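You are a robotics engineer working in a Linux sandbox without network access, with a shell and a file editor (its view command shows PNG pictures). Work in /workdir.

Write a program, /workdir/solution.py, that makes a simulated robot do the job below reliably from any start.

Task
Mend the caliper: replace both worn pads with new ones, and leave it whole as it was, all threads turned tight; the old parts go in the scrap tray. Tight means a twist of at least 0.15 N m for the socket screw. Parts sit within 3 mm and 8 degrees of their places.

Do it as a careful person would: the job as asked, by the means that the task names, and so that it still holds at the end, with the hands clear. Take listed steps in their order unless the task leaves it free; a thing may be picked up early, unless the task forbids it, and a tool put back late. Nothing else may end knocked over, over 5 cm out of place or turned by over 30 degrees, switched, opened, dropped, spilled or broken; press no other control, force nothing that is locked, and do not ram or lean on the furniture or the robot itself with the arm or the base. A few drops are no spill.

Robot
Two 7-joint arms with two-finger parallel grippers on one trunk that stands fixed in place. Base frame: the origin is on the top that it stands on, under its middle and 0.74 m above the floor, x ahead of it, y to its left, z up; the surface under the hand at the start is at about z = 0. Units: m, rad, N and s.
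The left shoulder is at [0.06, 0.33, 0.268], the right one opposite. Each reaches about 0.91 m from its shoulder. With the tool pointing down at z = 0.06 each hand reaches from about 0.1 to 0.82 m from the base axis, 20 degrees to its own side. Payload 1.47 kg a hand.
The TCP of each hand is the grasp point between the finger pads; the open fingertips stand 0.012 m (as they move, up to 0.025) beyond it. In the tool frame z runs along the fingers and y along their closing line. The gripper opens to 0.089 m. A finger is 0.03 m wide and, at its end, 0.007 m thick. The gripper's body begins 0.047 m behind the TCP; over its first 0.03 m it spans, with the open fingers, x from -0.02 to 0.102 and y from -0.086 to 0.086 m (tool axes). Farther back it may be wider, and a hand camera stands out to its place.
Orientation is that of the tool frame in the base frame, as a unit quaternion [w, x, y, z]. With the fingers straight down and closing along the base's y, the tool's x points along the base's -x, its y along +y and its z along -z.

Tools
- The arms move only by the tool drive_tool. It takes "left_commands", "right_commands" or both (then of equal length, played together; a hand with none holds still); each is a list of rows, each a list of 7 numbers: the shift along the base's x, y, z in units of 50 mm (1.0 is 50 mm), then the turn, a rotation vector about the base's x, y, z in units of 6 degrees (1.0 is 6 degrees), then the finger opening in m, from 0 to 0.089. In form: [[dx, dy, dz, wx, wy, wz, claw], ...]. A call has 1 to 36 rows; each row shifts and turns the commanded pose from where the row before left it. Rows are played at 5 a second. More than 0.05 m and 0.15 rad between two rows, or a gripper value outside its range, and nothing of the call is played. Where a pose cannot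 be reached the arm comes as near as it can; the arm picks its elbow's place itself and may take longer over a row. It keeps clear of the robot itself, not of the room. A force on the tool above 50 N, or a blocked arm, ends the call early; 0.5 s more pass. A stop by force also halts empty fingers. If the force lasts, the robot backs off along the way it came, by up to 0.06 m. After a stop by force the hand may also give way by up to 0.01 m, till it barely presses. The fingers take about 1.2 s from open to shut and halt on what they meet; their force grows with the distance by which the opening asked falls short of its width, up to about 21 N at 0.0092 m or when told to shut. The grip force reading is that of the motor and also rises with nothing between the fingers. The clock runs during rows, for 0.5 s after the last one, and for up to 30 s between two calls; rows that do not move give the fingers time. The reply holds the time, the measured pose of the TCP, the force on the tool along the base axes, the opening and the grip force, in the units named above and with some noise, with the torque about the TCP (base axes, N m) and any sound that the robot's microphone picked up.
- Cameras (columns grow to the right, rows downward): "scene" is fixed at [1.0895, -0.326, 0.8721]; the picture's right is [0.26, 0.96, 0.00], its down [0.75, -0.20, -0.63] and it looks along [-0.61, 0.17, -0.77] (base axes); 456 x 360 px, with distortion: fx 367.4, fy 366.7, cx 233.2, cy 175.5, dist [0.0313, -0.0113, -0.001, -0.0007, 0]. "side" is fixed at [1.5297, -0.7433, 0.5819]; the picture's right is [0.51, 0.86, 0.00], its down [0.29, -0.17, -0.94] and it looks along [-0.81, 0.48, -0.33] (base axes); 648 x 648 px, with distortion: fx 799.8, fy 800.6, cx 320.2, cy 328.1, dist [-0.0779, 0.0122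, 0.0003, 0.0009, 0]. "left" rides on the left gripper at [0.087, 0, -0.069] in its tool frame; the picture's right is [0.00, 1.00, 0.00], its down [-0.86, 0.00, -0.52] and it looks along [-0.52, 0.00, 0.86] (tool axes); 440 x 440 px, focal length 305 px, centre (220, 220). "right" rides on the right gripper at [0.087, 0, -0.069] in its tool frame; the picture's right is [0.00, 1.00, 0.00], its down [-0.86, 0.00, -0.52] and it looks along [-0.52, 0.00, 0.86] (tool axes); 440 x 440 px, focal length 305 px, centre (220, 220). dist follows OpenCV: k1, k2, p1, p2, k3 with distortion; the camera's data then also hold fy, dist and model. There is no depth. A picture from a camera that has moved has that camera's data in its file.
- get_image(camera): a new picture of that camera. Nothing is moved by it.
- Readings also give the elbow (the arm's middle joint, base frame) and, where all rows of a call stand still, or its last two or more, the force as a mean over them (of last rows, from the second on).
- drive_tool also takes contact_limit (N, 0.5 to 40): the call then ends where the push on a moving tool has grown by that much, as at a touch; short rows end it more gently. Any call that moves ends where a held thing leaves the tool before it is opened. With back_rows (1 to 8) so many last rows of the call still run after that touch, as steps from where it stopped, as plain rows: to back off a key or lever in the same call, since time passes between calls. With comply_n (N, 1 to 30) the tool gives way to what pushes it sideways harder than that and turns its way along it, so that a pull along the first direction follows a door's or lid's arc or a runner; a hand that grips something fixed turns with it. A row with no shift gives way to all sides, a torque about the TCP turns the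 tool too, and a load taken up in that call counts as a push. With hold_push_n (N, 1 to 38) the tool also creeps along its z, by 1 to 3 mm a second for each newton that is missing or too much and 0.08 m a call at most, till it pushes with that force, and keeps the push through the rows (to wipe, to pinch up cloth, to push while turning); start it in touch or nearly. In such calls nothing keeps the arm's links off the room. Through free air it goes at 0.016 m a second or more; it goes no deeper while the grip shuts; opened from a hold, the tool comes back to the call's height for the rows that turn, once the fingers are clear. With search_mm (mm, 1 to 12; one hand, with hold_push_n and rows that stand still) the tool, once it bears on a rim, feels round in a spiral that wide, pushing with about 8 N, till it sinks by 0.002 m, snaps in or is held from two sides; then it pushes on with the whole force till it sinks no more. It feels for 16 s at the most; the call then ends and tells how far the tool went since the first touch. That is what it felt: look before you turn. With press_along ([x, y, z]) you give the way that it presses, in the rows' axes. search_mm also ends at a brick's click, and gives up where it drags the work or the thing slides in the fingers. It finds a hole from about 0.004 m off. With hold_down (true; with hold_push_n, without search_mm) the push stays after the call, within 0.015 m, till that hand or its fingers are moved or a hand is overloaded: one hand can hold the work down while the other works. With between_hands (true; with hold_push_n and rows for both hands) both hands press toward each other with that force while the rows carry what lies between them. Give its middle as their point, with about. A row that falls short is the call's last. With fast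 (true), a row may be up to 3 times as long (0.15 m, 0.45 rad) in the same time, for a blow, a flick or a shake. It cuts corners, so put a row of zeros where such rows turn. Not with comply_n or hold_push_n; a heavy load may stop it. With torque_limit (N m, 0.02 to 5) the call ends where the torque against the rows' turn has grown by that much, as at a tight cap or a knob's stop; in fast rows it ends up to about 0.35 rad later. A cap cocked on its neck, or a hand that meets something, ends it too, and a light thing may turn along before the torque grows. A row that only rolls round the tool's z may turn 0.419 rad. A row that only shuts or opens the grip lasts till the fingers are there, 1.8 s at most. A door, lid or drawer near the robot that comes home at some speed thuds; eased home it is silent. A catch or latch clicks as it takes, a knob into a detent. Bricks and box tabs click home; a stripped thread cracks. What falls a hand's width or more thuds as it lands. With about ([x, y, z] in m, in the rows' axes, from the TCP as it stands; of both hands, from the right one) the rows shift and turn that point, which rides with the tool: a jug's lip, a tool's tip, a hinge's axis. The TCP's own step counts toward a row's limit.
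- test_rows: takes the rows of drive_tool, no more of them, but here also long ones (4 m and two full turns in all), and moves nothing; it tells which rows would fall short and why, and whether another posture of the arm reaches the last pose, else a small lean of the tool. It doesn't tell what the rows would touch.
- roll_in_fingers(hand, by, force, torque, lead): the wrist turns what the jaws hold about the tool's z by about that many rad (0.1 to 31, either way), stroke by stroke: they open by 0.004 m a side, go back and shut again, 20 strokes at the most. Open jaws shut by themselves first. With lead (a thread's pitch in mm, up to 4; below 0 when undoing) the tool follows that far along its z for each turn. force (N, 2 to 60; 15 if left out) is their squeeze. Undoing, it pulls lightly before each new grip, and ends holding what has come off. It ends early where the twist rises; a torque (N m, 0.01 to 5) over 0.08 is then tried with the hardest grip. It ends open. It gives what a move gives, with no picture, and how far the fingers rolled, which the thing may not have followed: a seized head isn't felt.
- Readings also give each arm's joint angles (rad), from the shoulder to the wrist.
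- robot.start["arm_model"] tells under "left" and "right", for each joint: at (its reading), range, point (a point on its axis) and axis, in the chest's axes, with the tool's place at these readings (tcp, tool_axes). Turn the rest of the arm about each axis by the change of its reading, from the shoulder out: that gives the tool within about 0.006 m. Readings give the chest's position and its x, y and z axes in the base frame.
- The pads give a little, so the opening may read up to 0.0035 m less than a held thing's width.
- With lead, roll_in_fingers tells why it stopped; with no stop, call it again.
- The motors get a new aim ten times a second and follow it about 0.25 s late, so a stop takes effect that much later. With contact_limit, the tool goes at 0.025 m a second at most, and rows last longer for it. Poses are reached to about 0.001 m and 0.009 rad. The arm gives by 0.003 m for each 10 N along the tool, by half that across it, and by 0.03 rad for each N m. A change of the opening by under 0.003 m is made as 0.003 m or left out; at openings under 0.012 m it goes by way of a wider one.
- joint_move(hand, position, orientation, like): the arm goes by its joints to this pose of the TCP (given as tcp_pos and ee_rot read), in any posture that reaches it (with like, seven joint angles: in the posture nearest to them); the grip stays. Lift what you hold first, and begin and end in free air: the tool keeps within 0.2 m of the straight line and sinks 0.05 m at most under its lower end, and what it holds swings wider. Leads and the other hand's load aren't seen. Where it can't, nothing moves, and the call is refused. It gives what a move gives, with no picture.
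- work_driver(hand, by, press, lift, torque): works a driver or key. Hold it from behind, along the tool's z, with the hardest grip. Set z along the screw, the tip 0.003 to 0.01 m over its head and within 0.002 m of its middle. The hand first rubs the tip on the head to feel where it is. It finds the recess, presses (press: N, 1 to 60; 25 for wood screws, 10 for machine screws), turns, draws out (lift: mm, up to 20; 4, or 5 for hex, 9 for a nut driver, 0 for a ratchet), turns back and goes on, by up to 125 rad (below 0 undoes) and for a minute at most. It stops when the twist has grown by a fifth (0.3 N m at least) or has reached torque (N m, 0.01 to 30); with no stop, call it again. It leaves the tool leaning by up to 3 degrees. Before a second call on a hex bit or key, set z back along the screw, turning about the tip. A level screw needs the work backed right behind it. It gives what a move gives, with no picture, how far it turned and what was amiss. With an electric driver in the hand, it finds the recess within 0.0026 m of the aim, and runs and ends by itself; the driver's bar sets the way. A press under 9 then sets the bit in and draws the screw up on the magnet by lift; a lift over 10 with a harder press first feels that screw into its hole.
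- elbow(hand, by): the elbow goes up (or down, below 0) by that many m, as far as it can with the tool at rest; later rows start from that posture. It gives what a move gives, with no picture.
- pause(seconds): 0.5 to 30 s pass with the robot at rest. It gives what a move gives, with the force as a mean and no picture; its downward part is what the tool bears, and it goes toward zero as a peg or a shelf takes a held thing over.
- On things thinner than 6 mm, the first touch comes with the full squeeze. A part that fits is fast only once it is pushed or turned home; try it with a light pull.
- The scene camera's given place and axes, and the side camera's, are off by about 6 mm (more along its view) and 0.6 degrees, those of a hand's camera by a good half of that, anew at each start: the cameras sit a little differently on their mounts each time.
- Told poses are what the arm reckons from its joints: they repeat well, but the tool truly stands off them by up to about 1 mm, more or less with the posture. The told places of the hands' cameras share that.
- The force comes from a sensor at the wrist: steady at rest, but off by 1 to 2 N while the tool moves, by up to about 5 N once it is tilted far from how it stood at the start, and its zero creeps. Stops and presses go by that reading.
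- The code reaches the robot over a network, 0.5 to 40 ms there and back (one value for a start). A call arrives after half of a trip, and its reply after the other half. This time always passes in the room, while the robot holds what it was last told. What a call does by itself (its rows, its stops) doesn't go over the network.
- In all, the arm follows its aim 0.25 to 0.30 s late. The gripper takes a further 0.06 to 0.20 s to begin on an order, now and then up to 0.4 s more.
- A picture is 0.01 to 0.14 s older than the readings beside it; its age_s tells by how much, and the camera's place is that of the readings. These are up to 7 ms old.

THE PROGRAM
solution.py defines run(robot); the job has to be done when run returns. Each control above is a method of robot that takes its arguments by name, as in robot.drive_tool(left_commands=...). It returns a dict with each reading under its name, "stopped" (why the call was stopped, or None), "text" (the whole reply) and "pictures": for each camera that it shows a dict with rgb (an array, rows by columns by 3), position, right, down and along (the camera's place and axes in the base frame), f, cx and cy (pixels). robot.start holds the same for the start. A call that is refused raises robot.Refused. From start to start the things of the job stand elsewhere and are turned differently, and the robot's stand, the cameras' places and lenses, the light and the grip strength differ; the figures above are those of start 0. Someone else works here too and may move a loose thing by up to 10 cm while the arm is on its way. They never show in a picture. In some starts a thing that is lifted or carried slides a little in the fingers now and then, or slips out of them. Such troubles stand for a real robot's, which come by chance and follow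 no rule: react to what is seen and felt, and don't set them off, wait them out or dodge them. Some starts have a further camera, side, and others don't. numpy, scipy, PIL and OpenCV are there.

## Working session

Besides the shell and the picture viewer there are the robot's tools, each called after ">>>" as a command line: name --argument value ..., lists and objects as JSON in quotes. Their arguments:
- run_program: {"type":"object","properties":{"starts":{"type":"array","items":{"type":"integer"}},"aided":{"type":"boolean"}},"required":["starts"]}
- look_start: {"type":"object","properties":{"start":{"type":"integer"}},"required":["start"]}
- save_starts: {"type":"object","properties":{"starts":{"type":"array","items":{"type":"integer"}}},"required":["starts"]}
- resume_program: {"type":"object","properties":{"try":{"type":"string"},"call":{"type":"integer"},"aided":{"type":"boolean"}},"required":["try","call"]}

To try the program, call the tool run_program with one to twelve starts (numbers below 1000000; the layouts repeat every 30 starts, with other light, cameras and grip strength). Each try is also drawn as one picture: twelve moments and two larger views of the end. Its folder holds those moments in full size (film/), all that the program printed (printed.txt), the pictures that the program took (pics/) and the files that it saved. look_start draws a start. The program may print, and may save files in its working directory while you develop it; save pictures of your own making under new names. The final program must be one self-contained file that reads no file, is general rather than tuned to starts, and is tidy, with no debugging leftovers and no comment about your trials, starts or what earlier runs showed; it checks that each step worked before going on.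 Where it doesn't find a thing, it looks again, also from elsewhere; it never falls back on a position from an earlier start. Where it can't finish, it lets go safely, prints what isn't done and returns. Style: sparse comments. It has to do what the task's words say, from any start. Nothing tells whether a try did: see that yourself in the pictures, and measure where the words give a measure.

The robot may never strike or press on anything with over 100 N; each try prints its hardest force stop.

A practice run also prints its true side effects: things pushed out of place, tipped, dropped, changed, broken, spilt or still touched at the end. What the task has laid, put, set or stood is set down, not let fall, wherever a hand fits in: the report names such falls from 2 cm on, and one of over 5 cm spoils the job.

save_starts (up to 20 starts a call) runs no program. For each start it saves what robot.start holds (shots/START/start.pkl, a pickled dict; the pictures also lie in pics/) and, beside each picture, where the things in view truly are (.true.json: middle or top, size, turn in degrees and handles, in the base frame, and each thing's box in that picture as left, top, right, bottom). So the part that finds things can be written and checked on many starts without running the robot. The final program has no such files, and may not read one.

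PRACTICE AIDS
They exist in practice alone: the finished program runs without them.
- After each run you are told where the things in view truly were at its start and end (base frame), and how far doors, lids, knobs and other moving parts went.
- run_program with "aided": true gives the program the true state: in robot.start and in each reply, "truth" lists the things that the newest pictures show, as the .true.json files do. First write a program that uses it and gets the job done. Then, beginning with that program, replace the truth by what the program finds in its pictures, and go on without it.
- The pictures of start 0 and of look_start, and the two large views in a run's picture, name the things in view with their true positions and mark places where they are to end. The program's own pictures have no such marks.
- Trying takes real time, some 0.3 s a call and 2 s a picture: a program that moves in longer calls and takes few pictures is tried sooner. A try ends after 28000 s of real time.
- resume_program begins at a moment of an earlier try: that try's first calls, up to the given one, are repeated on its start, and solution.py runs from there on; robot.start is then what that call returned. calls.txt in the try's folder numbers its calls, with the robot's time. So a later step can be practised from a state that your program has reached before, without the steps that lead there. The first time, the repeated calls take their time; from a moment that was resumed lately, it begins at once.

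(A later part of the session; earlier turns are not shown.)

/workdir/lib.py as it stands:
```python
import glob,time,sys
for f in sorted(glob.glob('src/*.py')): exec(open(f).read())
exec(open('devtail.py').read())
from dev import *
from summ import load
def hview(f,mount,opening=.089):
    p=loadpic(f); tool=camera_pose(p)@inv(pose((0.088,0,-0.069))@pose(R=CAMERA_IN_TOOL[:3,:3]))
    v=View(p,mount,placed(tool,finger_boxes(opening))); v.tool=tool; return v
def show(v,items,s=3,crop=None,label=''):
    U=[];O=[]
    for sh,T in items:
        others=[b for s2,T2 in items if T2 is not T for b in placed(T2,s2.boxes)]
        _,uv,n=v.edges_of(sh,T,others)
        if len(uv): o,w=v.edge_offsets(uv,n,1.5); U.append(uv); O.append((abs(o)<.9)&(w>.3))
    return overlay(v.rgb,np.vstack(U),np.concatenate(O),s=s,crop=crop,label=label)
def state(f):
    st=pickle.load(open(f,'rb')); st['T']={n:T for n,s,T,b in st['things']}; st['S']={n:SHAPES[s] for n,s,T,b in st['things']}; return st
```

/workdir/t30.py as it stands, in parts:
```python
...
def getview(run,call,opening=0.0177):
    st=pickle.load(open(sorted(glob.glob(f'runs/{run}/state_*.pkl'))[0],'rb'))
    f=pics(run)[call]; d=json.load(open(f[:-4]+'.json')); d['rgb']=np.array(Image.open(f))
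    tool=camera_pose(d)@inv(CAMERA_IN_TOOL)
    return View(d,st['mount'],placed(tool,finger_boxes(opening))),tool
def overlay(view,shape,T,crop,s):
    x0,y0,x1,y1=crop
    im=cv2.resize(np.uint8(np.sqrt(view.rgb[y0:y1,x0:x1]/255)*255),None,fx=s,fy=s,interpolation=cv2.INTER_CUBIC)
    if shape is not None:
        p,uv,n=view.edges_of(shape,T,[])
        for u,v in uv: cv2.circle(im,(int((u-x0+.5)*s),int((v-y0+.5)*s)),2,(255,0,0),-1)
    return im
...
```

```bash
cd /workdir && for f in devtail.py e4.py e5.py e6.py e7.py e8.py mk.sh th.sh lg.sh mcs.sh pic.py; do echo "=== $f"; cat $f; done
```

```text
=== devtail.py

# ---- development only
import pickle, base64, traceback, time as _time
np.set_printoptions(precision=4, suppress=True, linewidth=200)
_LAST = {}
def trace(*a):
    out = []
    for x in a:
        if isinstance(x, np.ndarray) and x.shape == (6,): x = np.round(x * 1000, 1)
        if isinstance(x, (float, np.floating)): x = round(float(x), 4)
        if isinstance(x, str) and x.startswith('stopped in row'): x = x[:70].replace('the force on the tool changed by as m', 'TOUCH')
        out.append(x)
    head = '[%d %.0fs]' % (_LAST.get('n', 0), _LAST.get('t', 0))
    with open('log.txt', 'a') as f: print(head, *out, file=f)
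    if a[0] in ('TROUBLE', 'FORCED DROP') and _LAST.get('said') != str(out):
        _LAST['said'] = str(out); print(head, *out)
class Spy:
    def __init__(s, robot, extra=None):
        s._r = robot; s.Refused = robot.Refused; s.start = dict(extra or {}); s.start.update(robot.start)
        if extra: s.start['pictures'] = extra['pictures']
    def __getattr__(s, k):
        f = getattr(s._r, k)
        def g(**kw):
            r = f(**kw); _LAST['n'] = _LAST.get('n', 0) + 1; _LAST['t'] = r.get('t', _LAST.get('t', 0))
            for t in (r.get('truth') or []) if k == 'get_image' else []:
                if 'centre' in t:
                    key = (t['name'], tuple(t['centre']), t.get('yaw'))
                    if key not in _LAST.setdefault('seen', set()):
                        _LAST['seen'].add(key); _LAST['n'] > 16 and trace('     TRUE', t['name'], t['centre'], t.get('yaw'), t.get('size'))
            ex = [l for l in r['text'].split('\n') if l and not l.startswith(('left_', 'right_', 'chest', 't:', 'stops so far', 'left joints', 'right joints'))]
            if ex and k != 'get_image': trace('  <%s>' % k, ' | '.join(ex)[:330].replace('the force on the tool changed by as much as was asked; the commanded pose now lies on the row\'s line, as far along as the tool got', 'TOUCH'))
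            return r
        return g
SHAPES = {k: v for k, v in globals().items() if isinstance(v, Shape)}
def save_state(job, tag):
    name = lambda s: next(k for k, v in SHAPES.items() if v is s)
    st = dict(n=_LAST['n'], side=job.arm.side, mount=job.arm.mount, home=job.arm.home, claw=job.arm.claw, aim=job.arm.aim,
              things=[(t.name, name(t.shape), t.pose, t.base and t.base.name) for t in job.things.values()],
              seats={t.name: [(b.name, T) for b, T in t.seats] for t in job.things.values()}, lost=[t.name for t in job.things.values() if t.lost], held=job.held and job.held.name, hold=job.hold, grasp=tuple(getattr(job, 'grasp', ()) or ()), tag=tag,
              start={k: (v if k != 'pictures' else dict.fromkeys(v)) for k, v in job.robot.start.items() if k in ('arm_model', 'pictures')})
    pickle.dump(st, open('state_%03d.pkl' % _LAST['n'], 'wb')); trace('STATE', tag)
def load_state(cls, robot, blob):
    st = pickle.loads(base64.b64decode(blob)); _LAST['n'] = st['n']
    job = cls(Spy(robot, st['start'])); job.arm = a = [a for a in job.arms if a.side == st['side']][0]
    a.mount, a.home, a.claw, a.aim = st['mount'], st['home'], st['claw'], st['aim']
    for n, s, T, b in st['things']: job.add(n, SHAPES[s], T)
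    for n, s, T, b in st['things']: job.things[n].base = b and job.things[b]
    job.held, job.hold = st['held'] and job.things[st['held']], st['hold']
    for t in job.things.values():
        t.seats = [(job.things[b], T) for b, T in st['seats'][t.name]] if 'seats' in st else [(t.base, inv(t.base.pose) @ t.pose)] if t.base else []
    for n in st.get('lost', ()): job.things[n].lost = True
    if len(st['grasp']) == 5: job.grasp = Grip(*st['grasp'])
    return job, st['tag']

def dev_run(robot, stop=99):
    if 'BLOB' in globals():
        job, tag = load_state(Job, robot, BLOB); first = 0 if isinstance(tag, str) else tag
    else:
        job = Job(Spy(robot)); job.attempt(job.prepare); first = 0; save_state(job, 0)
        for t in job.things.values(): trace(t.name, t.pose[:3, 3], np.degrees(yaw_of(t.pose)))
    try:
        for k, (name, step) in list(enumerate(job.steps()))[first:stop]:
            trace('=====', k, name); _LAST['step'] = k; job.attempt(step); save_state(job, k + 1)
        job.withdraw(); print('ALL DONE')
    except Exception:
        trace(traceback.format_exc()); print(traceback.format_exc()[-300:]); job.arm.view(); job.fixed_views()
=== e4.py
def run(robot): dev_run(robot)
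=== e5.py
def run(robot):
    job = Job(Spy(robot))
    try:
        job.prepare(); save_state(job, 0)
        for n in ('caliper', 'leaflet', 'tray', 'holder', 'rack'): t = job.things[n]; trace('EST', n, t.pose[:3, 3], np.degrees(yaw_of(t.pose)))
        caliper, rack, pad, arm = job.things['caliper'], job.things['rack'], job.things['new pad 1'], job.arm
        job.take_key(); job.aim_key(-1, *job.sweep(job.head(-1), job.hold)); job.return_key()
        place = job.take(pad, lambda: [(0, caliper.pose @ seat) for seat in PAD_SEATS])
        job.travel(raised(place @ inv(job.hold), 0.1)); job.gauge(arm.view())
        job.put(rack, PADS_IN_RACK[0], 0.03)
        print(' ' * 2500 + 'EXPERIMENT OK')
    except Exception:
        print(traceback.format_exc()); job.arm.rest(); job.arm.view(); job.fixed_views()
=== e6.py
_put = Handler.put
def put(self, base, place, entry, slack):
    k = _LAST.get('step'); arm = self.arm
    if DROPS.get(k):
        frac = DROPS[k].pop(0)
        T = raised(self.tool_for(base.pose @ place if base else place), entry + 0.012)
        A, B, last = self.route(T, arm.opening)
        arm.move(A)
        if B is not None and frac > 0:
            mid = arm.joints + (last - arm.joints) * frac
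            arm.jump(arm.chain(mid)[0], mid)
        trace('FORCED DROP', self.held.name, (arm.pose @ self.hold)[:3, 3])
        arm.grip(self.grasp.claw); arm.grip(0); arm.opening = 0
        self.check_hold()
    return _put(self, base, place, entry, slack)
Handler.put = put
def run(robot): dev_run(robot, STOP)
=== e7.py
def run(robot): dev_run(robot, 4)
=== e8.py
def throw(job, part, rng):
    arm = job.arm; src = part.pose[:3, 3].copy()
    dst = job.things['caliper' if part.root().name != 'caliper' else 'tray' if part.shape is WORN_PAD else 'rack'].pose[:3, 3]
    if part.shape is KEY: job.take_key()
    else: job.take(part, lambda: [(0, part.pose)])
    for _ in range(200):
        a = rng.uniform(0, 6.3); p = src + (dst - src) * rng.uniform(0, 1) + rng.uniform(0.03, 0.2) * np.array([np.cos(a), np.sin(a), 0])
        p[2] = rng.uniform(0.13, 0.24)
        T = pose(p) @ spin(Z * rng.uniform(0, 6.3)) @ DOWN @ spin(Y * rng.uniform(-0.5, 0.9)) @ spin(X * rng.uniform(-0.5, 0.5))
        q = arm.posture(T)
        if p[0] < XMAX and q is not None and job.room([q], 0.089, True) > 0.02 and job.route(T, arm.opening): break
    job.travel(T)
    trace('FORCED DROP', part.name, p)
    arm.grip(OPEN); arm.grip(0); arm.opening = 0
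    job.check_hold()
def run(robot):
    if 'BLOB' in globals(): job, tag = load_state(Job, robot, BLOB)
    else:
        job = Job(Spy(robot)); job.attempt(job.prepare); save_state(job, 0)
    rng = np.random.default_rng(SEED); res = []
    for name in NAMES:
        part = job.things[name]; t0 = _LAST.get('t', 0); thrown = []
        def step():
            if not thrown:
                thrown.append(1); throw(job, part, rng)
            if part.shape is KEY: job.return_key()
            elif part.shape is WORN_PAD: job.scrap(name)
            elif not (part.base or upright(part.pose)): raise Trouble('not upright')
        try:
            job.attempt(step); res.append((name, 'OK', round(_LAST['t'] - t0))); save_state(job, 0)
        except Exception:
            print(traceback.format_exc()[-600:]); res.append((name, 'FAIL')); job.arm.view(); job.fixed_views()
            if job.held or part.shape is KEY: break
            del job.things[name]
            NAMES[:] = [n if n != name else next(m for m in NAMES if m in job.things) for n in NAMES] if any(m in job.things for m in NAMES) else []
    print(res)
=== mk.sh
#!/bin/bash
# mk.sh state.pkl 'DROPS' STOP
( echo "DROPS = $2; STOP = ${3:-99}"; cat e6.py ) > e_tmp.py
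if [ "$1" = - ]; then python3 build.py e_tmp.py; else python3 build.py e_tmp.py $1; fi
=== th.sh
#!/bin/bash
# th.sh state.pkl SEED "names"
( echo "SEED = $2; NAMES = $3; XMAX = ${4:-0.75}"; cat e8.py ) > e_tmp.py
if [ "$1" = - ]; then python3 build.py e_tmp.py; else python3 build.py e_tmp.py $1; fi
=== lg.sh
#!/bin/bash
# condensed log
grep -v -e '> stopped.*TOUCH' -e '   drawn' -e 'TRUE \(leaflet\|brake cal\|pad holder\|scrap tray\|key holder\)' $(ls runs/$1/log.txt runs/$1/printed.txt 2>/dev/null | head -1) | sed -E 's/ \[0\.[0-9]+, 0\.[0-9]+, 0\.[0-9]+\]$//; s/stopped in row [0-9]+ \(\w+ hand\): TOUCHu/T/; s/  +/ /g' | cut -c1-${2:-170}
=== mcs.sh
#!/bin/bash
(OMP_NUM_THREADS=1 timeout 560 python3 mc.py 0 $1 $2 > m1.txt & OMP_NUM_THREADS=1 timeout 560 python3 mc.py 1 $1 $2 > m2.txt; wait); cat m1.txt m2.txt | awk '{n[$3]++; if(/FAIL/) f[$3]++; if(/FAIL no grip \([0-9]*\)  /) g[$3]++} END{for(k in n) print k,n[k],"fail",f[k],"nogrip",g[k]}'; cat m1.txt m2.txt | grep FAIL | grep -v 'no grip ([0-9]*)  ' | sort -k3,3 | sed 's/up .*|//' | cut -c1-200 | head -12
=== pic.py
import sys,glob
def pics(run):
    calls=[int(l.split()[0]) for l in open(f'runs/{run}/calls.txt') if 'get_image' in l]
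    fs=sorted(glob.glob(f'runs/{run}/pics/*.png'),key=lambda f:int(f.split('/')[-1].split('_')[0]))
    return dict(zip(calls[::-1],fs[::-1]))
if __name__=='__main__':
    from mont import mont
    P=pics(sys.argv[1]); mont([P[int(c)] for c in sys.argv[4:]],'v/a.png',int(sys.argv[2]),float(sys.argv[3]))
```

```bash
cd /workdir && for f in mock.py mc.py t30.py t33.py; do echo "=== $f"; cat $f; done; ls runs | tail -30
```

```text
=== mock.py
# kinematic mock: checks planning on every layout
from lib import *
import t2, sys
class Fake:
    def __init__(s,st): s.start=st
LOG=[]
import lib
def trace(*a): pass
lib.trace=trace
def m_play(self,steps,**o):
    for T,claw in steps:
        q=self.posture(T,self.joints,3.05)
        if q is None and T[2,3]<.3: LOG.append('unreach %s'%np.round(T[:3,3],3))
        elif q is not None:
            if np.abs(q-self.joints).max()>0.7: LOG.append('jointjump %s'%np.round(q-self.joints,1))
            self.joints=q
        self.aim=self.pose=T; self.claw=claw; self.opening=max(claw,JOB.want) if claw==0 else claw
    self.stopped=None; self.t=getattr(self,'t',0)+len(steps)*.2+.5
    return True
def m_jump(self,T,q): self.aim=self.pose=T; self.joints=q; self.t=getattr(self,'t',0)+3
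Arm.play,Arm.jump,Arm.view=m_play,m_jump,lambda s:None
class M(Job):
    want=0
    def inspect(s,*a): return False
    def locate(s,*a): return False
    def gauge(s,*a,**k): pass
    def plan(s,part,places,choice):
        g,T=Job.plan(s,part,places,choice)
        if g:
            s.want=g.width
            LOG.append('%s w%.0f lean%.0f->%.0f tilt%.0f'%(part.name.replace(' ',''),g.width*1000,np.degrees(np.arccos(-g.tool[2,2])),np.degrees(np.arccos(-(T@g.tool)[2,2])),np.degrees(np.arccos(min(T[2,2],1)))))
        return g,T
    def feel(s,*a): Job.feel(s,*a); return 0
    def lower(s,target,entry):
        s.arm.move(target@inv(s.hold)); return 0
    def work_screw(s,end,undo):
        a,b=s.ready_key(end,1 if undo else -1)[::1 if undo else -1]
        if undo: LOG.append('sweep %.0f'%np.degrees(b-a))
        s.feel_screw(end)
        s.stroke(s.head(end),0,a,b);s.stroke(s.head(end),.007,a,b); s.arm.move(raised(s.arm.aim,.03))
    def find_caliper(s):
        s.add('caliper',CALIPER,s.true['caliper'])
        for arm in s.arms: arm.move(raised(arm.aim,max(.42-arm.aim[2,3],0)))
        s.arm,w=sorted(s.arms,key=lambda a:-norm(a.shoulder-s.true['caliper'][:3,3])); s.park(); s.arm=w
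    def find_leaflet(s): s.add('leaflet',LEAFLET,s.true['leaflet'])
    def find(s,k):
        n=[]; Arm.view=lambda a:n.append(1); s.look(s.true[k][:3,3],.33); Arm.view=lambda a:None
        if not n: LOG.append('NOLOOK '+k)
        return s.add(k,FIRST_LOOKS[k][0],s.true[k])
    def calibrate(s): s.travel(pose(s.true['caliper'][:3,3])@flat(0,0,np.pi,.24)@DOWN)
def draw(job,tag):
    im=np.full((420,420,3),255,np.uint8); c=job.things['caliper'].pose[:3,3]
    px=lambda P:np.c_[210-(P[:,1]-c[1])*350,210-(P[:,0]-c[0])*350].astype(np.int32)
    for t in job.things.values():
        for B,h in placed(t.pose,t.shape.boxes): cv2.polylines(im,[cv2.convexHull(px(at(B,CORNERS*h)))],True,(200,0,0) if t.name[:3] in('bar','spr','wor') else (0,0,0))
    for B,h in ROBOT: cv2.polylines(im,[cv2.convexHull(px(at(B,CORNERS*h)))],True,(0,0,255))
    cv2.putText(im,str(tag),(3,14),0,.5,(0,120,0)); return im
ims=[]; ALL=[t2.truth(s)[1] for s in range(30)]
MI=np.diag([1.,-1,1,1]); ALL+=[{k:MI@T@(MI if k=='holder' else np.diag([-1.,1,1,1])) for k,T in o.items()} for o in ALL]
for s in (map(int,sys.argv[1:]) if sys.argv[1:] else range(30)):
    d,o=t2.truth(s)
    if 'caliper' not in o: print(s,'no caliper'); continue
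    for k in set(FIRST_LOOKS)-set(o):
        def dist(o2): return sum(norm(o2[n][:3,3]-o[n][:3,3]) for n in o)/len(o) if all(n in o2 for n in o) and k in o2 else 9
        o2=min(ALL,key=dist); o[k]=pose(o['caliper'][:3,3]-o2['caliper'][:3,3])@o2[k]; print(' (guessed %s %.2f)'%(k,dist(o2)),end='')
    JOB=job=M(Fake(d)); job.true=o; LOG.clear(); t0=time.time()
    try:
        job.prepare()
        for name,f in job.steps():
            if name=='fit new pad 1': ims.append(draw(job,s))
            f()
        res='OK'
    except Trouble as e:
        ims.append(draw(job,'%d fail'%s))
        if len(sys.argv)==2: raise
        res='FAIL at %s: %s'%(name,e)
    print(s,res,'%.0fs cpu'%(time.time()-t0),'|'.join(LOG),flush=True)
if ims: sheet(ims,'v/mock.png',min(5,len(ims)))
=== mc.py
# kinematic test of the recovery on random drops:  mc.py HALF [name] | mc.py n IDX...
from t16 import *
import lib
lib.trace=lambda *a:None
S=sum((pickle.load(open(f,'rb')) for f in sorted(glob.glob('mc_[0-9].pkl'))),[])
LOG=[]
class M(Job):
    def rise(s,*a): pass
    def gauge(s,*a,**k): pass
    def hunt(s,part):
        sh=part.shape; m=at(part.pose,sh.middle); up=part.pose[2,:3]
        u=max((sh.lying(k*a)[2,:3] for a in RESTS[sh] for k in (1,-1)),key=lambda u:u@up); w=part.pose[:3,:3]@u; c=np.cross(w,Z)
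        part.pose=pose(m*[1,1,0])@sh.resting(spin(c/(norm(c)+1e-9)*np.arccos(min(w[2],1)))@part.pose); part.lost=False
    def take(s,part,places,choice=None,*a,**k):
        g,T=s.plan(part,places(),GRIPS[part.shape] if choice is None else choice)
        if g is None: raise Trouble('no grip (%d)'%len(choice or []))
        LOG.append('w%.0f/l%.0f/c%.1f'%(g.width*1000,np.degrees(np.arccos(min(1,-(part.pose@g.tool)[2,2]))),g.cost))
        s.held,s.hold,s.grasp=part,inv(g.tool),g; part.base=None; s.arm.pose=raised(part.pose@g.tool,.09); return T
    def put(s,base,place,*a):
        p=s.held; p.pose,p.base,s.held=(base.pose@place if base else place),base,None
        LOG.append('->%s%.0f'%(base.name if base else 'bench',np.degrees(np.arccos(np.clip(p.pose[2,2],-1,1)))*np.sign(p.pose[2,1]+1e-6)))
    def shove(s,part,*a):
        way=s.shove_plan(part)
        if way is None: raise Trouble('no shove')
        raise Trouble('SHOVE')
def one(i):
    f,lay,name,T=S[i]; job=jobfrom(f,lay); job.__class__=M; job.arm.view=lambda:None
    if job.held: return
    part=job.things[name]; part.pose,part.base=T,None; LOG.clear(); t0=time.time()
    if part.shape is WORN_PAD and np.abs(at(inv(job.things['tray'].pose)@T,part.shape.middle)).max()<0.07: return None
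    try:
        job.recover()
        if not(part.base or upright(part.pose)): raise Trouble('cycle')
        if part.shape is KEY: job.return_key()
        elif not part.base:
            c=job.things['caliper'].pose
            seats={BAR:[BAR_SEAT],SPRING:SPRING_SEATS[:1]}.get(part.shape)
            if job.plan(part,job.free_places(part)[::8],GRIPS[part.shape])[0] is None: raise Trouble('upright, no std grip')
        res='OK'
    except Trouble as e: res='FAIL '+str(e)
    m=at(T,part.shape.middle); pts=at(T,part.shape.edges[:,:3]); pts=np.c_[pts,0*pts[:,0]]
    near=[t.name for t in job.things.values() if t is not part and clearance(pts,placed(t.pose,t.shape.boxes))<0.012]
    print(i,'L%d'%lay,name,np.round(m,2),'up',np.round(T[2,:3],1),'d%.2f'%norm((m-job.arm.shoulder)[:2]),','.join(near),'|',res,' '.join(LOG),'%.0fs'%(time.time()-t0),flush=True)
    return job
if __name__=='__main__':
    if sys.argv[1]=='n':
        for i in sys.argv[2:]: one(int(i))
    else:
        for i in range(int(sys.argv[1]),min(len(S),int(sys.argv[2])),2):
            if len(sys.argv)<4 or S[i][2].startswith(sys.argv[3]): one(i)
=== t30.py
import sys,glob,pickle,json
src=''.join(open(f).read() for f in sorted(glob.glob('src/*.py'))); exec(src)
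def trace(*a): pass
from pic import pics
from PIL import Image
def getview(run,call,opening=0.0177):
    st=pickle.load(open(sorted(glob.glob(f'runs/{run}/state_*.pkl'))[0],'rb'))
    f=pics(run)[call]; d=json.load(open(f[:-4]+'.json')); d['rgb']=np.array(Image.open(f))
    tool=camera_pose(d)@inv(CAMERA_IN_TOOL)
    return View(d,st['mount'],placed(tool,finger_boxes(opening))),tool
def overlay(view,shape,T,crop,s):
    x0,y0,x1,y1=crop
    im=cv2.resize(np.uint8(np.sqrt(view.rgb[y0:y1,x0:x1]/255)*255),None,fx=s,fy=s,interpolation=cv2.INTER_CUBIC)
    if shape is not None:
        p,uv,n=view.edges_of(shape,T,[])
        for u,v in uv: cv2.circle(im,(int((u-x0+.5)*s),int((v-y0+.5)*s)),2,(255,0,0),-1)
    return im
if __name__=='__main__':
    ims=[]
    for run,call in (('042_start156',32),('042_start156',85),('042_start156',137),('042_start157',32)):
        try: v,tool=getview(run,call)
        except KeyError: print(list(pics(run))[-20:]); continue
        ims.append(overlay(v,KEY,tool@inv(min(GRIPS[KEY],key=lambda g:g.cost).tool),(175,200,275,430),5))
    Image.fromarray(np.hstack(ims)).save('v/a.png')
=== t33.py
from mc import *
def draw(job,part,tag):
    im=np.full((330,330,3),255,np.uint8); c=at(part.pose,part.shape.middle)
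    px=lambda P:np.c_[165-(P[:,1]-c[1])*SC,165-(P[:,0]-c[0])*SC].astype(np.int32)
    for t in job.things.values():
        for B,h in placed(t.pose,t.shape.boxes): cv2.polylines(im,[cv2.convexHull(px(at(B,CORNERS*h)))],True,(220,0,0) if t is part else (0,0,0))
    for B,h in ROBOT: cv2.polylines(im,[cv2.convexHull(px(at(B,CORNERS*h)))],True,(0,0,255))
    cv2.putText(im,str(tag),(3,14),0,.5,(0,120,0)); return im
ims=[];SC=330
for i in (147,187,41,106):
    job=one(i); ims.append(draw(job,job.things[S[i][2]],i))
    part=job.things[S[i][2]]
    st=job.stops(part); print(len(st),sorted(round(c,1) for c,T in st)[::12])
sheet(ims,'v/a.png',4)
026_start111
027_start121
028_start121
028_start134
029_start0
030_start128
030_start134
031_start134
032_start122
032_start123
032_start125
032_start149
033_start149
034_start149
035_start149
036_start149
037_start149
038_start149
039_start149
040_start149
041_start6
042_start155
042_start156
042_start157
042_start159
042_start160
042_start161
043_start160
044_start161
045_start161
```

```bash
cd /workdir && for r in 042_start155 042_start156 042_start157 042_start159; do echo == $r; ./lg.sh $r 130 | grep -e 'gauge key' -e 'felt' -e SLID -e TROUBLE -e 'gauge wide' | head -14; done
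```

```text
== 042_start155
[33 48s] gauge key 0.6833 [-0.6 0.1 0.5 -0.7 8.5 1.3] 0.018
[35 53s] felt 0.0001 [-0.32 -0.37 3.35]
[37 57s] felt 0.0009 [ 0.02 -0.25 1.41]
[101 260s] gauge key 0.7544 [-0.9 0.2 2.2 -2.4 18.9 -1.8] 0.018
[101 260s] SLID
[103 264s] felt 0.0002 [-0.82 -0.23 3.33]
[105 268s] felt 0.008 [-0.74 -0.59 3.14]
[109 277s] gauge key 0.7414 [-0. -0.1 0.5 1. 5.4 3. ] 0.018
[111 282s] felt -0.0001 [-0.95 -0.97 3.18]
[113 286s] felt 0.0004 [-0.62 -0.78 1.61]
[153 458s] gauge wide 0 0.3276 0.5833 [ 0.2 1.6 -2.5 28.5 -0.6 1.1]
[153 458s] gauge wide -4 0.5833 0.6207 [ 2. 6.6 -5.2 68.4 -17. 4.9]
[153 458s] gauge wide 4 0.6207 0.8246 [ -1.3 -6.6 -2.4 -99.9 24.6 2.5]
[153 458s] gauge key 0.8246 [ -6.8 -0.1 -2.4 3.2 102.8 2.2] 0.018
== 042_start156
[32 49s] gauge wide 4 0.662 0.863 [ -1. -2.3 1.2 -14.3 3.4 0.3]
[32 49s] gauge key 0.863 [-2.4 -0.6 1.2 -6. 13.4 0.3] 0.0175
[32 49s] SLID
[34 53s] felt 0.0006 [-1.09 -0.35 3.11]
[36 57s] felt 0.0008 [-0.88 -0.2 2.11]
[85 173s] gauge key 0.7838 [-0.9 0.3 1.1 3.9 16.2 -0. ] 0.0175
[87 177s] felt -0.0009 [-1.18 -0.21 2.98]
[89 181s] felt 0.0082 [-1.34 -0.39 3.46]
[92 189s] gauge wide 0 0.5068 0.6081 [ 1.2 -0.6 1.1 -9.1 -10.1 -5.3]
[92 189s] gauge key 0.6081 [ 0.3 -1.3 1.1 -13.6 -0.1 -5.3] 0.0175
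[94 194s] felt 0.0001 [-1.16 -0.19 3. ]
[96 198s] felt 0.0005 [-0.75 0.08 1.77]
[130 286s] gauge wide 4 0.5946 0.6849 [-0.2 0.3 0.8 3.9 9.6 -0.4]
[130 286s] gauge key 0.6849 [-0.3 0.2 0.8 1.7 10.2 -0.4] 0.0175
== 042_start157
[33 47s] gauge key 0.7571 [ 0.4 -0.3 -0.4 -3.4 -1.7 -0.9] 0.0176
[35 51s] felt 0.0002 [-0.75 -0.21 3.11]
[37 55s] felt 0.0006 [-0.4 -0.1 1.77]
[74 145s] gauge key 0.863 [-1.6 -0.1 0.9 -2. 10.8 0.1] 0.0176
[74 145s] SLID
[76 149s] felt 0.0004 [-1.2 0.16 3.42]
[78 153s] felt 0.008 [-0.7 -0.19 3.15]
[82 162s] gauge key 0.7465 [ 1.1 -0.1 0.1 -0.3 -7.6 0.2] 0.0176
[84 166s] felt -0.0001 [-1.12 0.03 2.94]
[86 170s] felt 0.0002 [-0.49 -0.12 1.33]
[119 251s] gauge key 0.8356 [ 0.5 0.2 0.5 2.1 1. -1.6] 0.0176
[121 255s] felt -0.0004 [-1.22 0.13 2.88]
[123 259s] felt 0.0077 [-0.92 -0.21 3.1 ]
[126 264s] gauge key 0.7945 [ 0.3 0.5 0.1 2.8 4.2 -1.2] 0.0176
== 042_start159
[37 52s] gauge key 0.7429 [ 0.8 -0.2 0.8 -5.6 -4.5 -3. ] 0.0177
[39 57s] felt -0.001 [-0.86 -0.42 2.83]
[41 60s] felt 0.0003 [-0.8 -0.34 1.85]
[86 157s] gauge key 0.8 [ 0.7 -0.3 -0.1 -4.2 -2.4 -2.7] 0.0177
[88 162s] felt -0.0015 [-0.69 -0.75 2.48]
[90 166s] felt 0.008 [-1.38 -0.77 3.33]
[94 175s] gauge key 0.7857 [ 0.6 -0.1 -1.1 -3.2 -4.6 -3.4] 0.0177
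[96 179s] felt 0.0009 [-1.14 -0.66 3.07]
[98 183s] felt 0.0005 [-0.85 -0.57 1.83]
[135 266s] gauge key 0.7887 [ 0.9 0.2 0.1 -0.9 -4.1 -2.5] 0.0177
[137 270s] felt -0.0004 [-1.15 -0.55 2.97]
[139 274s] felt 0.0079 [-1.05 -0.49 3.23]
[142 278s] gauge wide 0 0.3836 0.8118 [ 0.1 -0.3 -7.3 4.5 -1.8 -1.5]
[142 278s] gauge key 0.8118 [ 0.1 0.3 -7.3 -1.1 4.7 -1.5] 0.018
```

```bash
cd /workdir && ./lg.sh 042_start160 150 | grep -v -e poised -e settle -e 'TRUE' | awk '/stroke/{n++; if(n%6) next} {print}' | head -120
```

```text
[8 11s] leaflet 1 0.7307 [ 0.3663 -0.4713] 147.0
[18 21s] find tray 1 0.7626 [0.2415 0.0575 0. ] [0.87, 0.87] [0.2458 0.0591] -51.523
[20 25s] find holder 1 0.8244 [ 0.6992 -0.4779 0. ] [0.88, 0.29] [ 0.6975 -0.479 ] 161.2919
[22 28s] find rack 1 0.6697 [ 0.8062 -0.3309 0. ] [0.9, 0.55] [ 0.7912 -0.321 ] 147.1306
[22 28s] STATE 0
[22 28s] caliper [ 0.5652 -0.1419 -0. ] 135.0272
[22 28s] leaflet [ 0.3663 -0.4713 0. ] 147.0
[22 28s] bar [ 0.5653 -0.1419 0.109 ] 135.0272
[22 28s] tray [0.2458 0.0591 0.0001] -51.523
[22 28s] holder [ 0.6975 -0.479 0.0001] 161.2919
[22 28s] rack [ 0.7912 -0.321 -0.001 ] 147.1306
[22 28s] key [ 0.7306 -0.4902 0.0061] -108.7081
[22 28s] new pad 1 [ 0.808 -0.295 0.0046] 147.1306
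[22 28s] worn pad 1 [ 0.5824 -0.1247 0.038 ] 135.0272
[22 28s] spring 1 [ 0.5823 -0.1249 0.09 ] 135.0272
[22 28s] new pad 2 [ 0.7812 -0.3365 0.0049] 147.1306
[22 28s] worn pad 2 [ 0.5481 -0.1591 0.038 ] -44.9728
[22 28s] spring 2 [ 0.5482 -0.159 0.09 ] 135.0272
[22 28s] ===== 0 undo screw 1
[22 28s] take key 0.018 [ 0. 0. -1.] [ 0.7306 -0.4902 0.0061]
[25 35s] locate holder 0.8756 [ 0.3 -0.5 0.1 1.1 1.3 -0.1]
[25 35s] inspect key 0.8435 [-0.7 0.1 -0.1 2. 7.6 3.6]
[27 36s] locate holder 0.8079 [ 0.1 -0.1 -0. 1.3 0.6 -1.5]
[27 36s] inspect key 0.8349 [-0.6 0.8 -0. 8.5 6.4 -1.7]
[29 40s] gripped 0.0176 [-0.4 -0.6 -0.3 4.6 0.4 0.8] [0.05 0.01 0.33]
[33 49s] gauge wide 4 0.5616 0.6533 [ -1.7 -1.1 -0.8 -15.3 17.6 -2.1]
[33 49s] gauge key 0.6533 [-1.9 0.7 -0.7 4.7 22.8 -2.1] 0.0176
[33 49s] SLID
[35 53s] felt -0.0013 [-1.1 -0.41 3.2 ]
[37 57s] felt 0.0007 [-0.71 -0.27 2.06]
[38 58s] BINDS True [-0.2 0.2 -0.5] [-0.03 -0.05 0. ] -0.0033
[51 91s] BINDS True [-0.3 0.1 -0.6] [-0.01 -0.05 0. ] -0.0019
[55 101s] BINDS True [-0.4 -0.2 -0.6] [ 0.03 -0.08 0. ] -0.0022
[59 109s] gauge wide 0 0.4545 0.6835 [ 0.1 -0.7 -4.7 -2.6 -3.7 2.6]
[59 109s] gauge wide 4 0.6835 0.7179 [-1.5 0.2 -4.6 7.2 12.4 8.2]
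[59 109s] gauge key 0.7179 [-0.8 1.4 -4.6 14.2 1.7 8.2] 0.0181
[59 109s] SLID
[61 114s] felt -0.0001 [-0.77 -0.6 3.16]
[63 118s] felt 0.0045 [-1.23 -0.49 2.78]
[64 119s] BINDS True [ 0. -0.1 -0.7] [0.03 0. 0. ] -0.0019
[67 124s] stroke [-0.1356 1.8943 4.2683] [-1.1 0.3 5.1] [ 0.09 0.09 -0.02] [ 0.707 -2.428] None
[71 134s] BINDS True [-0.3 -0.2 -0.7] [ 0.04 -0.06 0. ] -0.0015
[75 144s] BINDS True [-0.2 -0.1 0. ] [-0.01 -0.07 0. ] -0.0031
[79 153s] BINDS True [-0.3 -0.2 -0.7] [ 0.03 -0.05 0.01] -0.0026
[83 162s] BINDS True [-0.3 0.2 -0.4] [-0.03 -0.05 0.01] -0.0028
[88 173s] BINDS True [-0.5 -0.2 -0.9] [ 0.05 -0.08 0. ] -0.0028
[92 182s] stroke [0.7724 1.5802 7.0694] [-0.5 -0.3 3.3] [ 0.04 -0.18 0. ] [ 0.59 -2.471] None
[93 184s] BINDS True [-0.5 0. -0.6] [ 0. -0.09 0. ] -0.002
[97 187s] gauge key 0.7179 [ 0.7 -1.1 -0.2 -13. -2.8 -5.1] 0.0181
[99 191s] felt -0.0001 [-1.14 -0.6 2.89]
[101 195s] felt 0.0079 [-1.21 -0.51 3.26]
[102 197s] BINDS True [-0.7 -0.3 -0.6] [ 0.06 -0.12 0. ] -0.0022
[103 198s] STATE 1
[103 198s] ===== 1 undo screw 2
[105 204s] gauge wide 0 0.4156 0.6494 [ -1.7 -2. -1.1 -10.7 10.6 -2. ]
[105 204s] gauge key 0.6494 [-2.7 0. -1.1 1.2 15. -1.6] 0.0181
[105 204s] SLID
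[107 209s] felt 0.0006 [-1.5 -0.68 3.39]
[109 213s] felt -0.0066 [-0.14 -0.11 -0.56]
[111 214s] gauge key 0.7143 [-0.1 0.3 0.7 1.1 0. -0.7] 0.0181
[113 218s] felt 0.0002 [-1.35 -0.56 2.88]
[115 222s] felt -0.006 [-0.06 -0.14 -0.51]
[117 223s] gauge key 0.6883 [-0.1 0.1 0.8 -1.1 0.9 -1.1] 0.0181
[119 227s] felt -0.0003 [-1.05 -0.61 2.41]
[121 231s] felt 0.0003 [-0.86 -0.48 1.77]
[122 232s] BINDS True [-0.6 0. -0.7] [ 0.01 -0.1 0. ] -0.0016
[141 277s] BINDS True [-0.5 0. -0.7] [ 0.01 -0.1 -0.01] -0.0024
[144 285s] stroke [0.1996 0.8345 3.1684] [-1. 0.9 4.2] [ 0.09 0.01 -0.01] [ 0.255 -2.62 ] None
[152 305s] BINDS True [ 0. 0.3 -0.7] [-0.03 -0.02 0. ] -0.0016
[167 343s] stroke [-1.2996 1.4664 10.0722] [-2. 0.4 3.7] [ 0.08 0.25 -0.02] [ 0.264 -2.625] None
[173 359s] gauge wide 0 0.4368 0.7111 [-0.9 -0.2 -4.7 6. 3.4 -3. ]
[173 359s] gauge key 0.7111 [-0.7 0.6 -4.7 6.5 -2.3 -3. ] 0.0181
[173 359s] SLID
[175 364s] felt 0.0001 [-0.89 -0.55 3.34]
[177 367s] felt -0.0062 [ 0.74 0.36 -0.36]
[179 369s] gauge key 0.6966 [-0.1 -0.5 -0.1 -1.9 -0.7 1.9] 0.0181
[181 373s] felt 0.0 [-0.93 -0.38 2.99]
[183 377s] felt -0.0024 [ 0.98 0.4 -0.25]
[185 378s] gauge key 0.7222 [ 0.1 -0.4 0.1 -3.8 -3.4 0.8] 0.0181
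[187 382s] felt 0.0003 [-1.06 -0.36 3.04]
[189 386s] felt -0.0034 [ 0.89 0.28 -0.22]
[190 388s] TROUBLE a screw could not be turned out
[192 390s] gauge key 0.5889 [ 0.2 -1. 1.2 -10.5 -7.6 -1.1] 0.0181
[192 390s] locate holder 0.8319 [-0.4 0.2 -0.2 -1.2 -0.4 1. ]
[196 398s] lowered key 0.0004 T [-0.4 -0.4 0.2] [-0.5 -0.1 0.4 1.4 2.2 -5.7]
[197 398s] locate holder 0.7576 [ 2.2 0.7 -0.2 0.2 -1.4 11. ]
[199 401s] take key 0.018 [ 0. 0. -1.] [ 0.7301 -0.4907 0.0064]
[201 406s] locate holder 0.6154 [-0.1 -0.4 0. 1.1 3.3 -1.2]
[201 406s] inspect key 0.616 [ -2.3 1.6 0.7 -13.6 -3.6 0.7]
[203 407s] locate holder 0.6814 [-0.1 -0.2 -0. -0.4 2.2 -1.9]
[203 407s] inspect key 0.5963 [ 0.1 0.2 -0.1 0.1 -0.1 -2.4]
[205 411s] gripped 0.0176 [-0.3 0.4 -0.1 0.6 -3.3 -3.5] [ 0.32 -0.05 0.81]
[208 419s] <joint_move> stopped (right hand): the held thing left the tool; the commanded pose is now the measured one
[208 419s] TROUBLE the key has slipped out of the fingers
[209 422s] <drive_tool> heard: thud
[215 429s] spot key [(0.0, 0.0), (0.47, 0.13), (0.51, 0.19), (0.12, 0.07), (0.12, 0.07)]
[221 440s] spot key [(0.0, 0.0), (1.56, 0.81), (1.17, 0.46), (0.05, 0.0), (0.05, 0.0)]
[227 450s] spot key [(0.0, 0.0), (1.48, 0.71), (0.06, 0.18), (1.07, 0.32), (0.25, 0.24), (0.05, 0.0), (0.05, 0.0)]
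[227 450s] hunt key 1.48 0.714 None [ 0.3654 -0.1255 0.0068] [[0.99, 0.13, 0.0], [-0.01, 0.07, 1.0], [0.13, -0.99, 0.07]]
[227 450s] take key 0.07 [ 0. -0.83 -0.56] [ 0.7327 -0.4902 0.0056]
[230 458s] locate key 0.5988 [ 0.2 -0.1 -0.4 2.3 0.2 -0.4]
[232 459s] locate key 0.6959 [-0.7 0.5 -0.3 2.2 0.7 3. ]
[234 464s] gripped 0.07 [ 0.4 0.1 0.5 -0.9 1.3 -0.5] [ 0.2 -0.01 0.76]
[237 467s] gauge key 0.629 [ 0.4 0.4 3.3 -2.7 -34.8 0.6] 0.07
[237 467s] SLID
[240 473s] gauge key 0.9194 [ 1.7 -0.3 -0.9 -2.6 -18.2 -1.7] 0.07
[240 473s] SLID
[240 473s] locate holder 0.7347 [-6.5 1.7 0.1 0. -0. 5.3]
[243 480s] lowered key -0.0003 T [ 1.7 -0.6 -0.3] [ 0.5 -0.7 -0.3 2.6 -1.9 -3.5]
[244 480s] locate holder 0.6809 [ 0.1 -0.3 0.2 -0.2 -0.9 -5.5]
[246 483s] take key 0.018 [ 0. 0. -1.] [ 0.7268 -0.489 0.0053]
[249 489s] locate holder 0.8265 [ 0. 0.8 0.4 0.5 -1. 3.4]
[249 489s] inspect key 0.776 [-0.3 -0.1 0.2 -1.7 3.2 1.4]
[251 490s] locate holder 0.8088 [ 0.2 -0.3 -0.4 0.3 -1.2 0.9]
[251 490s] inspect key 0.8349 [-1. 0.9 0.1 9.2 10.9 -0.8]
[254 494s] gripped 0.0176 [-0.2 0.5 -0.2 -3.4 0.9 -1.4] [ 0.17 -0.14 0.41]
[258 505s] gauge wide 4 0.6027 0.7838 [-1.4 -1.1 1.6 -4.7 10.4 -1.6]
[258 505s] gauge key 0.7838 [-1.8 0.3 1.6 4.5 10.5 -1.6] 0.0176
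[258 505s] SLID
[260 509s] felt 0.0008 [-1.09 -0.35 3.34]
```

```bash
cd /workdir && cat > t34.py <<'E'
from t30 import *
ims=[]
for run,call in (('042_start160',33),('042_start160',105),('042_start160',192),('042_start155',153),('042_start159',37)):
    v,tool=getview(run,call)
    ims.append(overlay(v,None,None,(160,180,280,440),3))
Image.fromarray(np.hstack(ims)).save('v/a.png')
E
python3 t34.py
```

```text
(no output)
```

View /workdir/v/a.png

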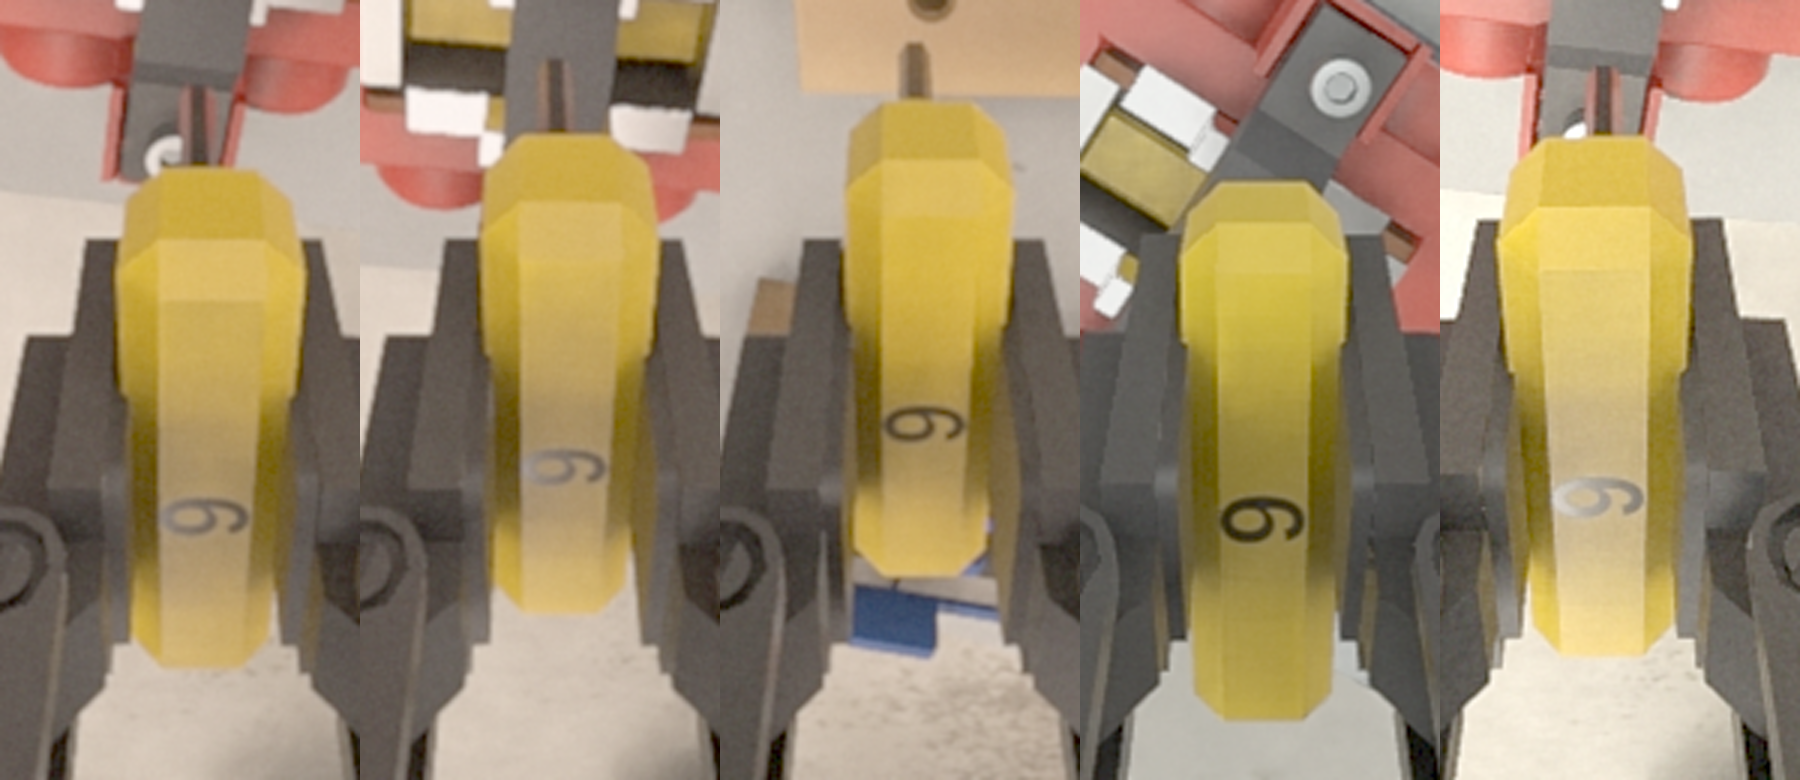

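```bash
cd /workdir && grep -n -B6 -A6 'other arm' runs/042_start160/log.txt | grep -v TRUE | cut -c1-330 | head -50; grep -c 'other arm' runs/0[34]*/log.txt | grep -v ':0'; grep -h 'find \|TROUBLE' runs/042_start161/log.txt | head -12 | cut -c1-160
```

```text
317-[356 670s] inspect worn pad 1 0.798 [ 0.3  0.4  0.3  0.5 -1.   1.4]
318-[357 671s]   settle [-0.908  -0.0151 -0.3953]
319-[358 672s]   settle [ 0.592  -0.4151  0.2047]
320-[359 673s]   settle [ 0.492  -0.4151  0.2047]
321-[360 674s]   settle [-0.308   1.0849  0.6047]
322-[363 679s] gripped 0.03 [-0.5  0.1  0.7  3.1  0.7 -2.3] [ 0.26 -0.25  0.41]
323:[367 688s]   <drive_tool> right hand out of reach, approached as far as the arm can: row 20 (row 20: the arm would meet the other arm; short by 0.015 m and 0.105 rad)
324-[367 688s] TROUBLE the arm fell short of its place
325:[368 688s]   <drive_tool> right hand out of reach, approached as far as the arm can: row 1 (row 1: the arm would meet the other arm; short by 0.009 m and 0.0 rad)
326-[369 692s] set_down the arm fell short of its place
327:[370 694s]   <drive_tool> right hand out of reach, approached as far as the arm can: row 5 (row 5: the arm would meet the other arm; short by 0.006 m and 0.0 rad) | stopped in row 6 (right hand): the held thing left the tool; the commanded pose is now the measured one
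328-[370 694s] TROUBLE the worn pad 1 has slipped out of the fingers
329:[371 695s]   <drive_tool> right hand out of reach, approached as far as the arm can: row 1 (row 1: the arm would meet the other arm; short by 0.009 m and 0.0 rad)
330:[373 698s]   <drive_tool> right hand out of reach, approached as far as the arm can: row 1 (row 1: the arm would meet the other arm; short by 0.033 m and 0.0 rad)
333-[379 705s] spot worn pad 1 [(0.0, 0.0), (0.28, 0.16), (1.24, 0.74), (0.17, 0.06), (0.98, 0.54), (1.23, 0.73), (1.03, 0.58), (0.05, 0.0), (0.68, 0.17)]
334-[385 716s] spot worn pad 1 [(0.0, 0.0), (0.4, 0.25), (1.28, 0.69), (0.12, 0.09), (0.94, 0.44), (0.24, 0.26), (1.27, 0.68), (1.01, 0.49), (0.05, 0.0), (0.53, 0.06)]
335-[385 716s] hunt worn pad 1 1.2833 0.6898 None [0.2761 0.0177 0.0086] [[0.83, 0.56, 0.0], [0.0, -0.0, -1.0], [-0.56, 0.83, -0.0]]
336-[385 716s] STATE 7
337-[385 716s] ===== 7 scrap worn pad 2
338-[385 716s] take worn pad 2 0.03 [-0.   -0.17 -0.98] [0.2458 0.0591 0.0071]
339-[388 723s] inspect worn pad 2 0.8257 [-0.2 -0.1  0.2 -7.9  7.1  0.1]
340-[391 727s] gripped 0.03 [ 0.5 -0.4  0.  -0.   1.6 -1.2] [ 0.27 -0.13  0.37]
341:[394 735s]   <drive_tool> right hand out of reach, approached as far as the arm can: row 20 (row 20: the arm would meet the other arm; short by 0.009 m and 0.052 rad)
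342:[395 736s]   <drive_tool> right hand out of reach, approached as far as the arm can: row 2 (row 2: the arm would meet the other arm; short by 0.01 m and 0.0 rad)
343-[395 736s] TROUBLE the arm fell short of its place
345-[398 745s] gauge worn pad 2 0.6579 [ 0.1 -0.1 -0.2 -0.9 -4.9  1.8] 0.03
346-[398 745s] locate tray 0.8958 [  4.4  -3.5  -0.7  -1.1  -0.5 -29.8]
347-[399 746s]   settle [ 0.2749  0.9099 -0.6644]
348-[401 752s]   <drive_tool> stopped in row 23 (right hand): TOUCH
runs/042_start160/log.txt:7
[18 21s] find tray 1 0.7343 [0.2502 0.0547 0.    ] [0.93, 0.93] [0.246  0.0507] -77.5037
[20 23s] find holder 1 0.8446 [ 0.669  -0.3913  0.    ] [0.9, 0.33] [ 0.6684 -0.3974] 165.1878
[22 26s] find rack 1 0.6612 [ 0.777  -0.2663  0.    ] [0.43, 0.37] [ 0.7714 -0.2718] 134.0477
[32 50s] TROUBLE the rack is not to be seen
[46 74s] find tray 1 0.7696 [0.2372 0.0434 0.    ] [0.93, 0.93] [0.2472 0.0503] -78.4371
[48 79s] find holder 7 0.7799 [ 0.6695 -0.398   0.    ] [0.94, 0.31] [ 0.6684 -0.3977] 164.3056
[50 80s] find rack 1 0.6466 [ 0.7785 -0.274   0.    ] [0.94, 0.55] [ 0.7744 -0.2668] 134.7007
[117 222s] TROUBLE the key has slipped out of the fingers
[172 308s] TROUBLE the key has slipped out of the fingers
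[185 329s] TROUBLE no grip suits the key
[185 329s] TROUBLE no grip suits the key
[185 329s] TROUBLE no grip suits the key
```

```bash
cd /workdir && sed -n '365,369p;393,396p' runs/042_start160/calls.txt | cut -c1-420; ls runs/042_start160 runs/042_start160/film | head -60; python3 pic.py 042_start161 2 1.5 22 50
```

```text
365 681.7 s drive_tool
366 683.2 s drive_tool
367 687.8 s drive_tool
368 688.5 s drive_tool
369 692.3 s drive_tool
393 730.5 s drive_tool
394 735.1 s drive_tool
395 736.1 s drive_tool
396 738.0 s drive_tool
runs/042_start160:
calls.txt
film
film.png
log.txt
pics
printed.txt
solution.py
state_022.pkl
state_103.pkl
state_303.pkl
state_310.pkl
state_324.pkl
state_339.pkl
state_353.pkl
state_385.pkl
state_403.pkl
state_419.pkl
state_435.pkl
state_455.pkl
state_475.pkl
state_496.pkl

runs/042_start160/film:
00_0s.png
01_55s.png
02_115s.png
03_172s.png
04_271s.png
05_423s.png
06_654s.png
07_854s.png
08_1056s.png
09_1238s.png
10_1528s.png
11_1773s.png
```

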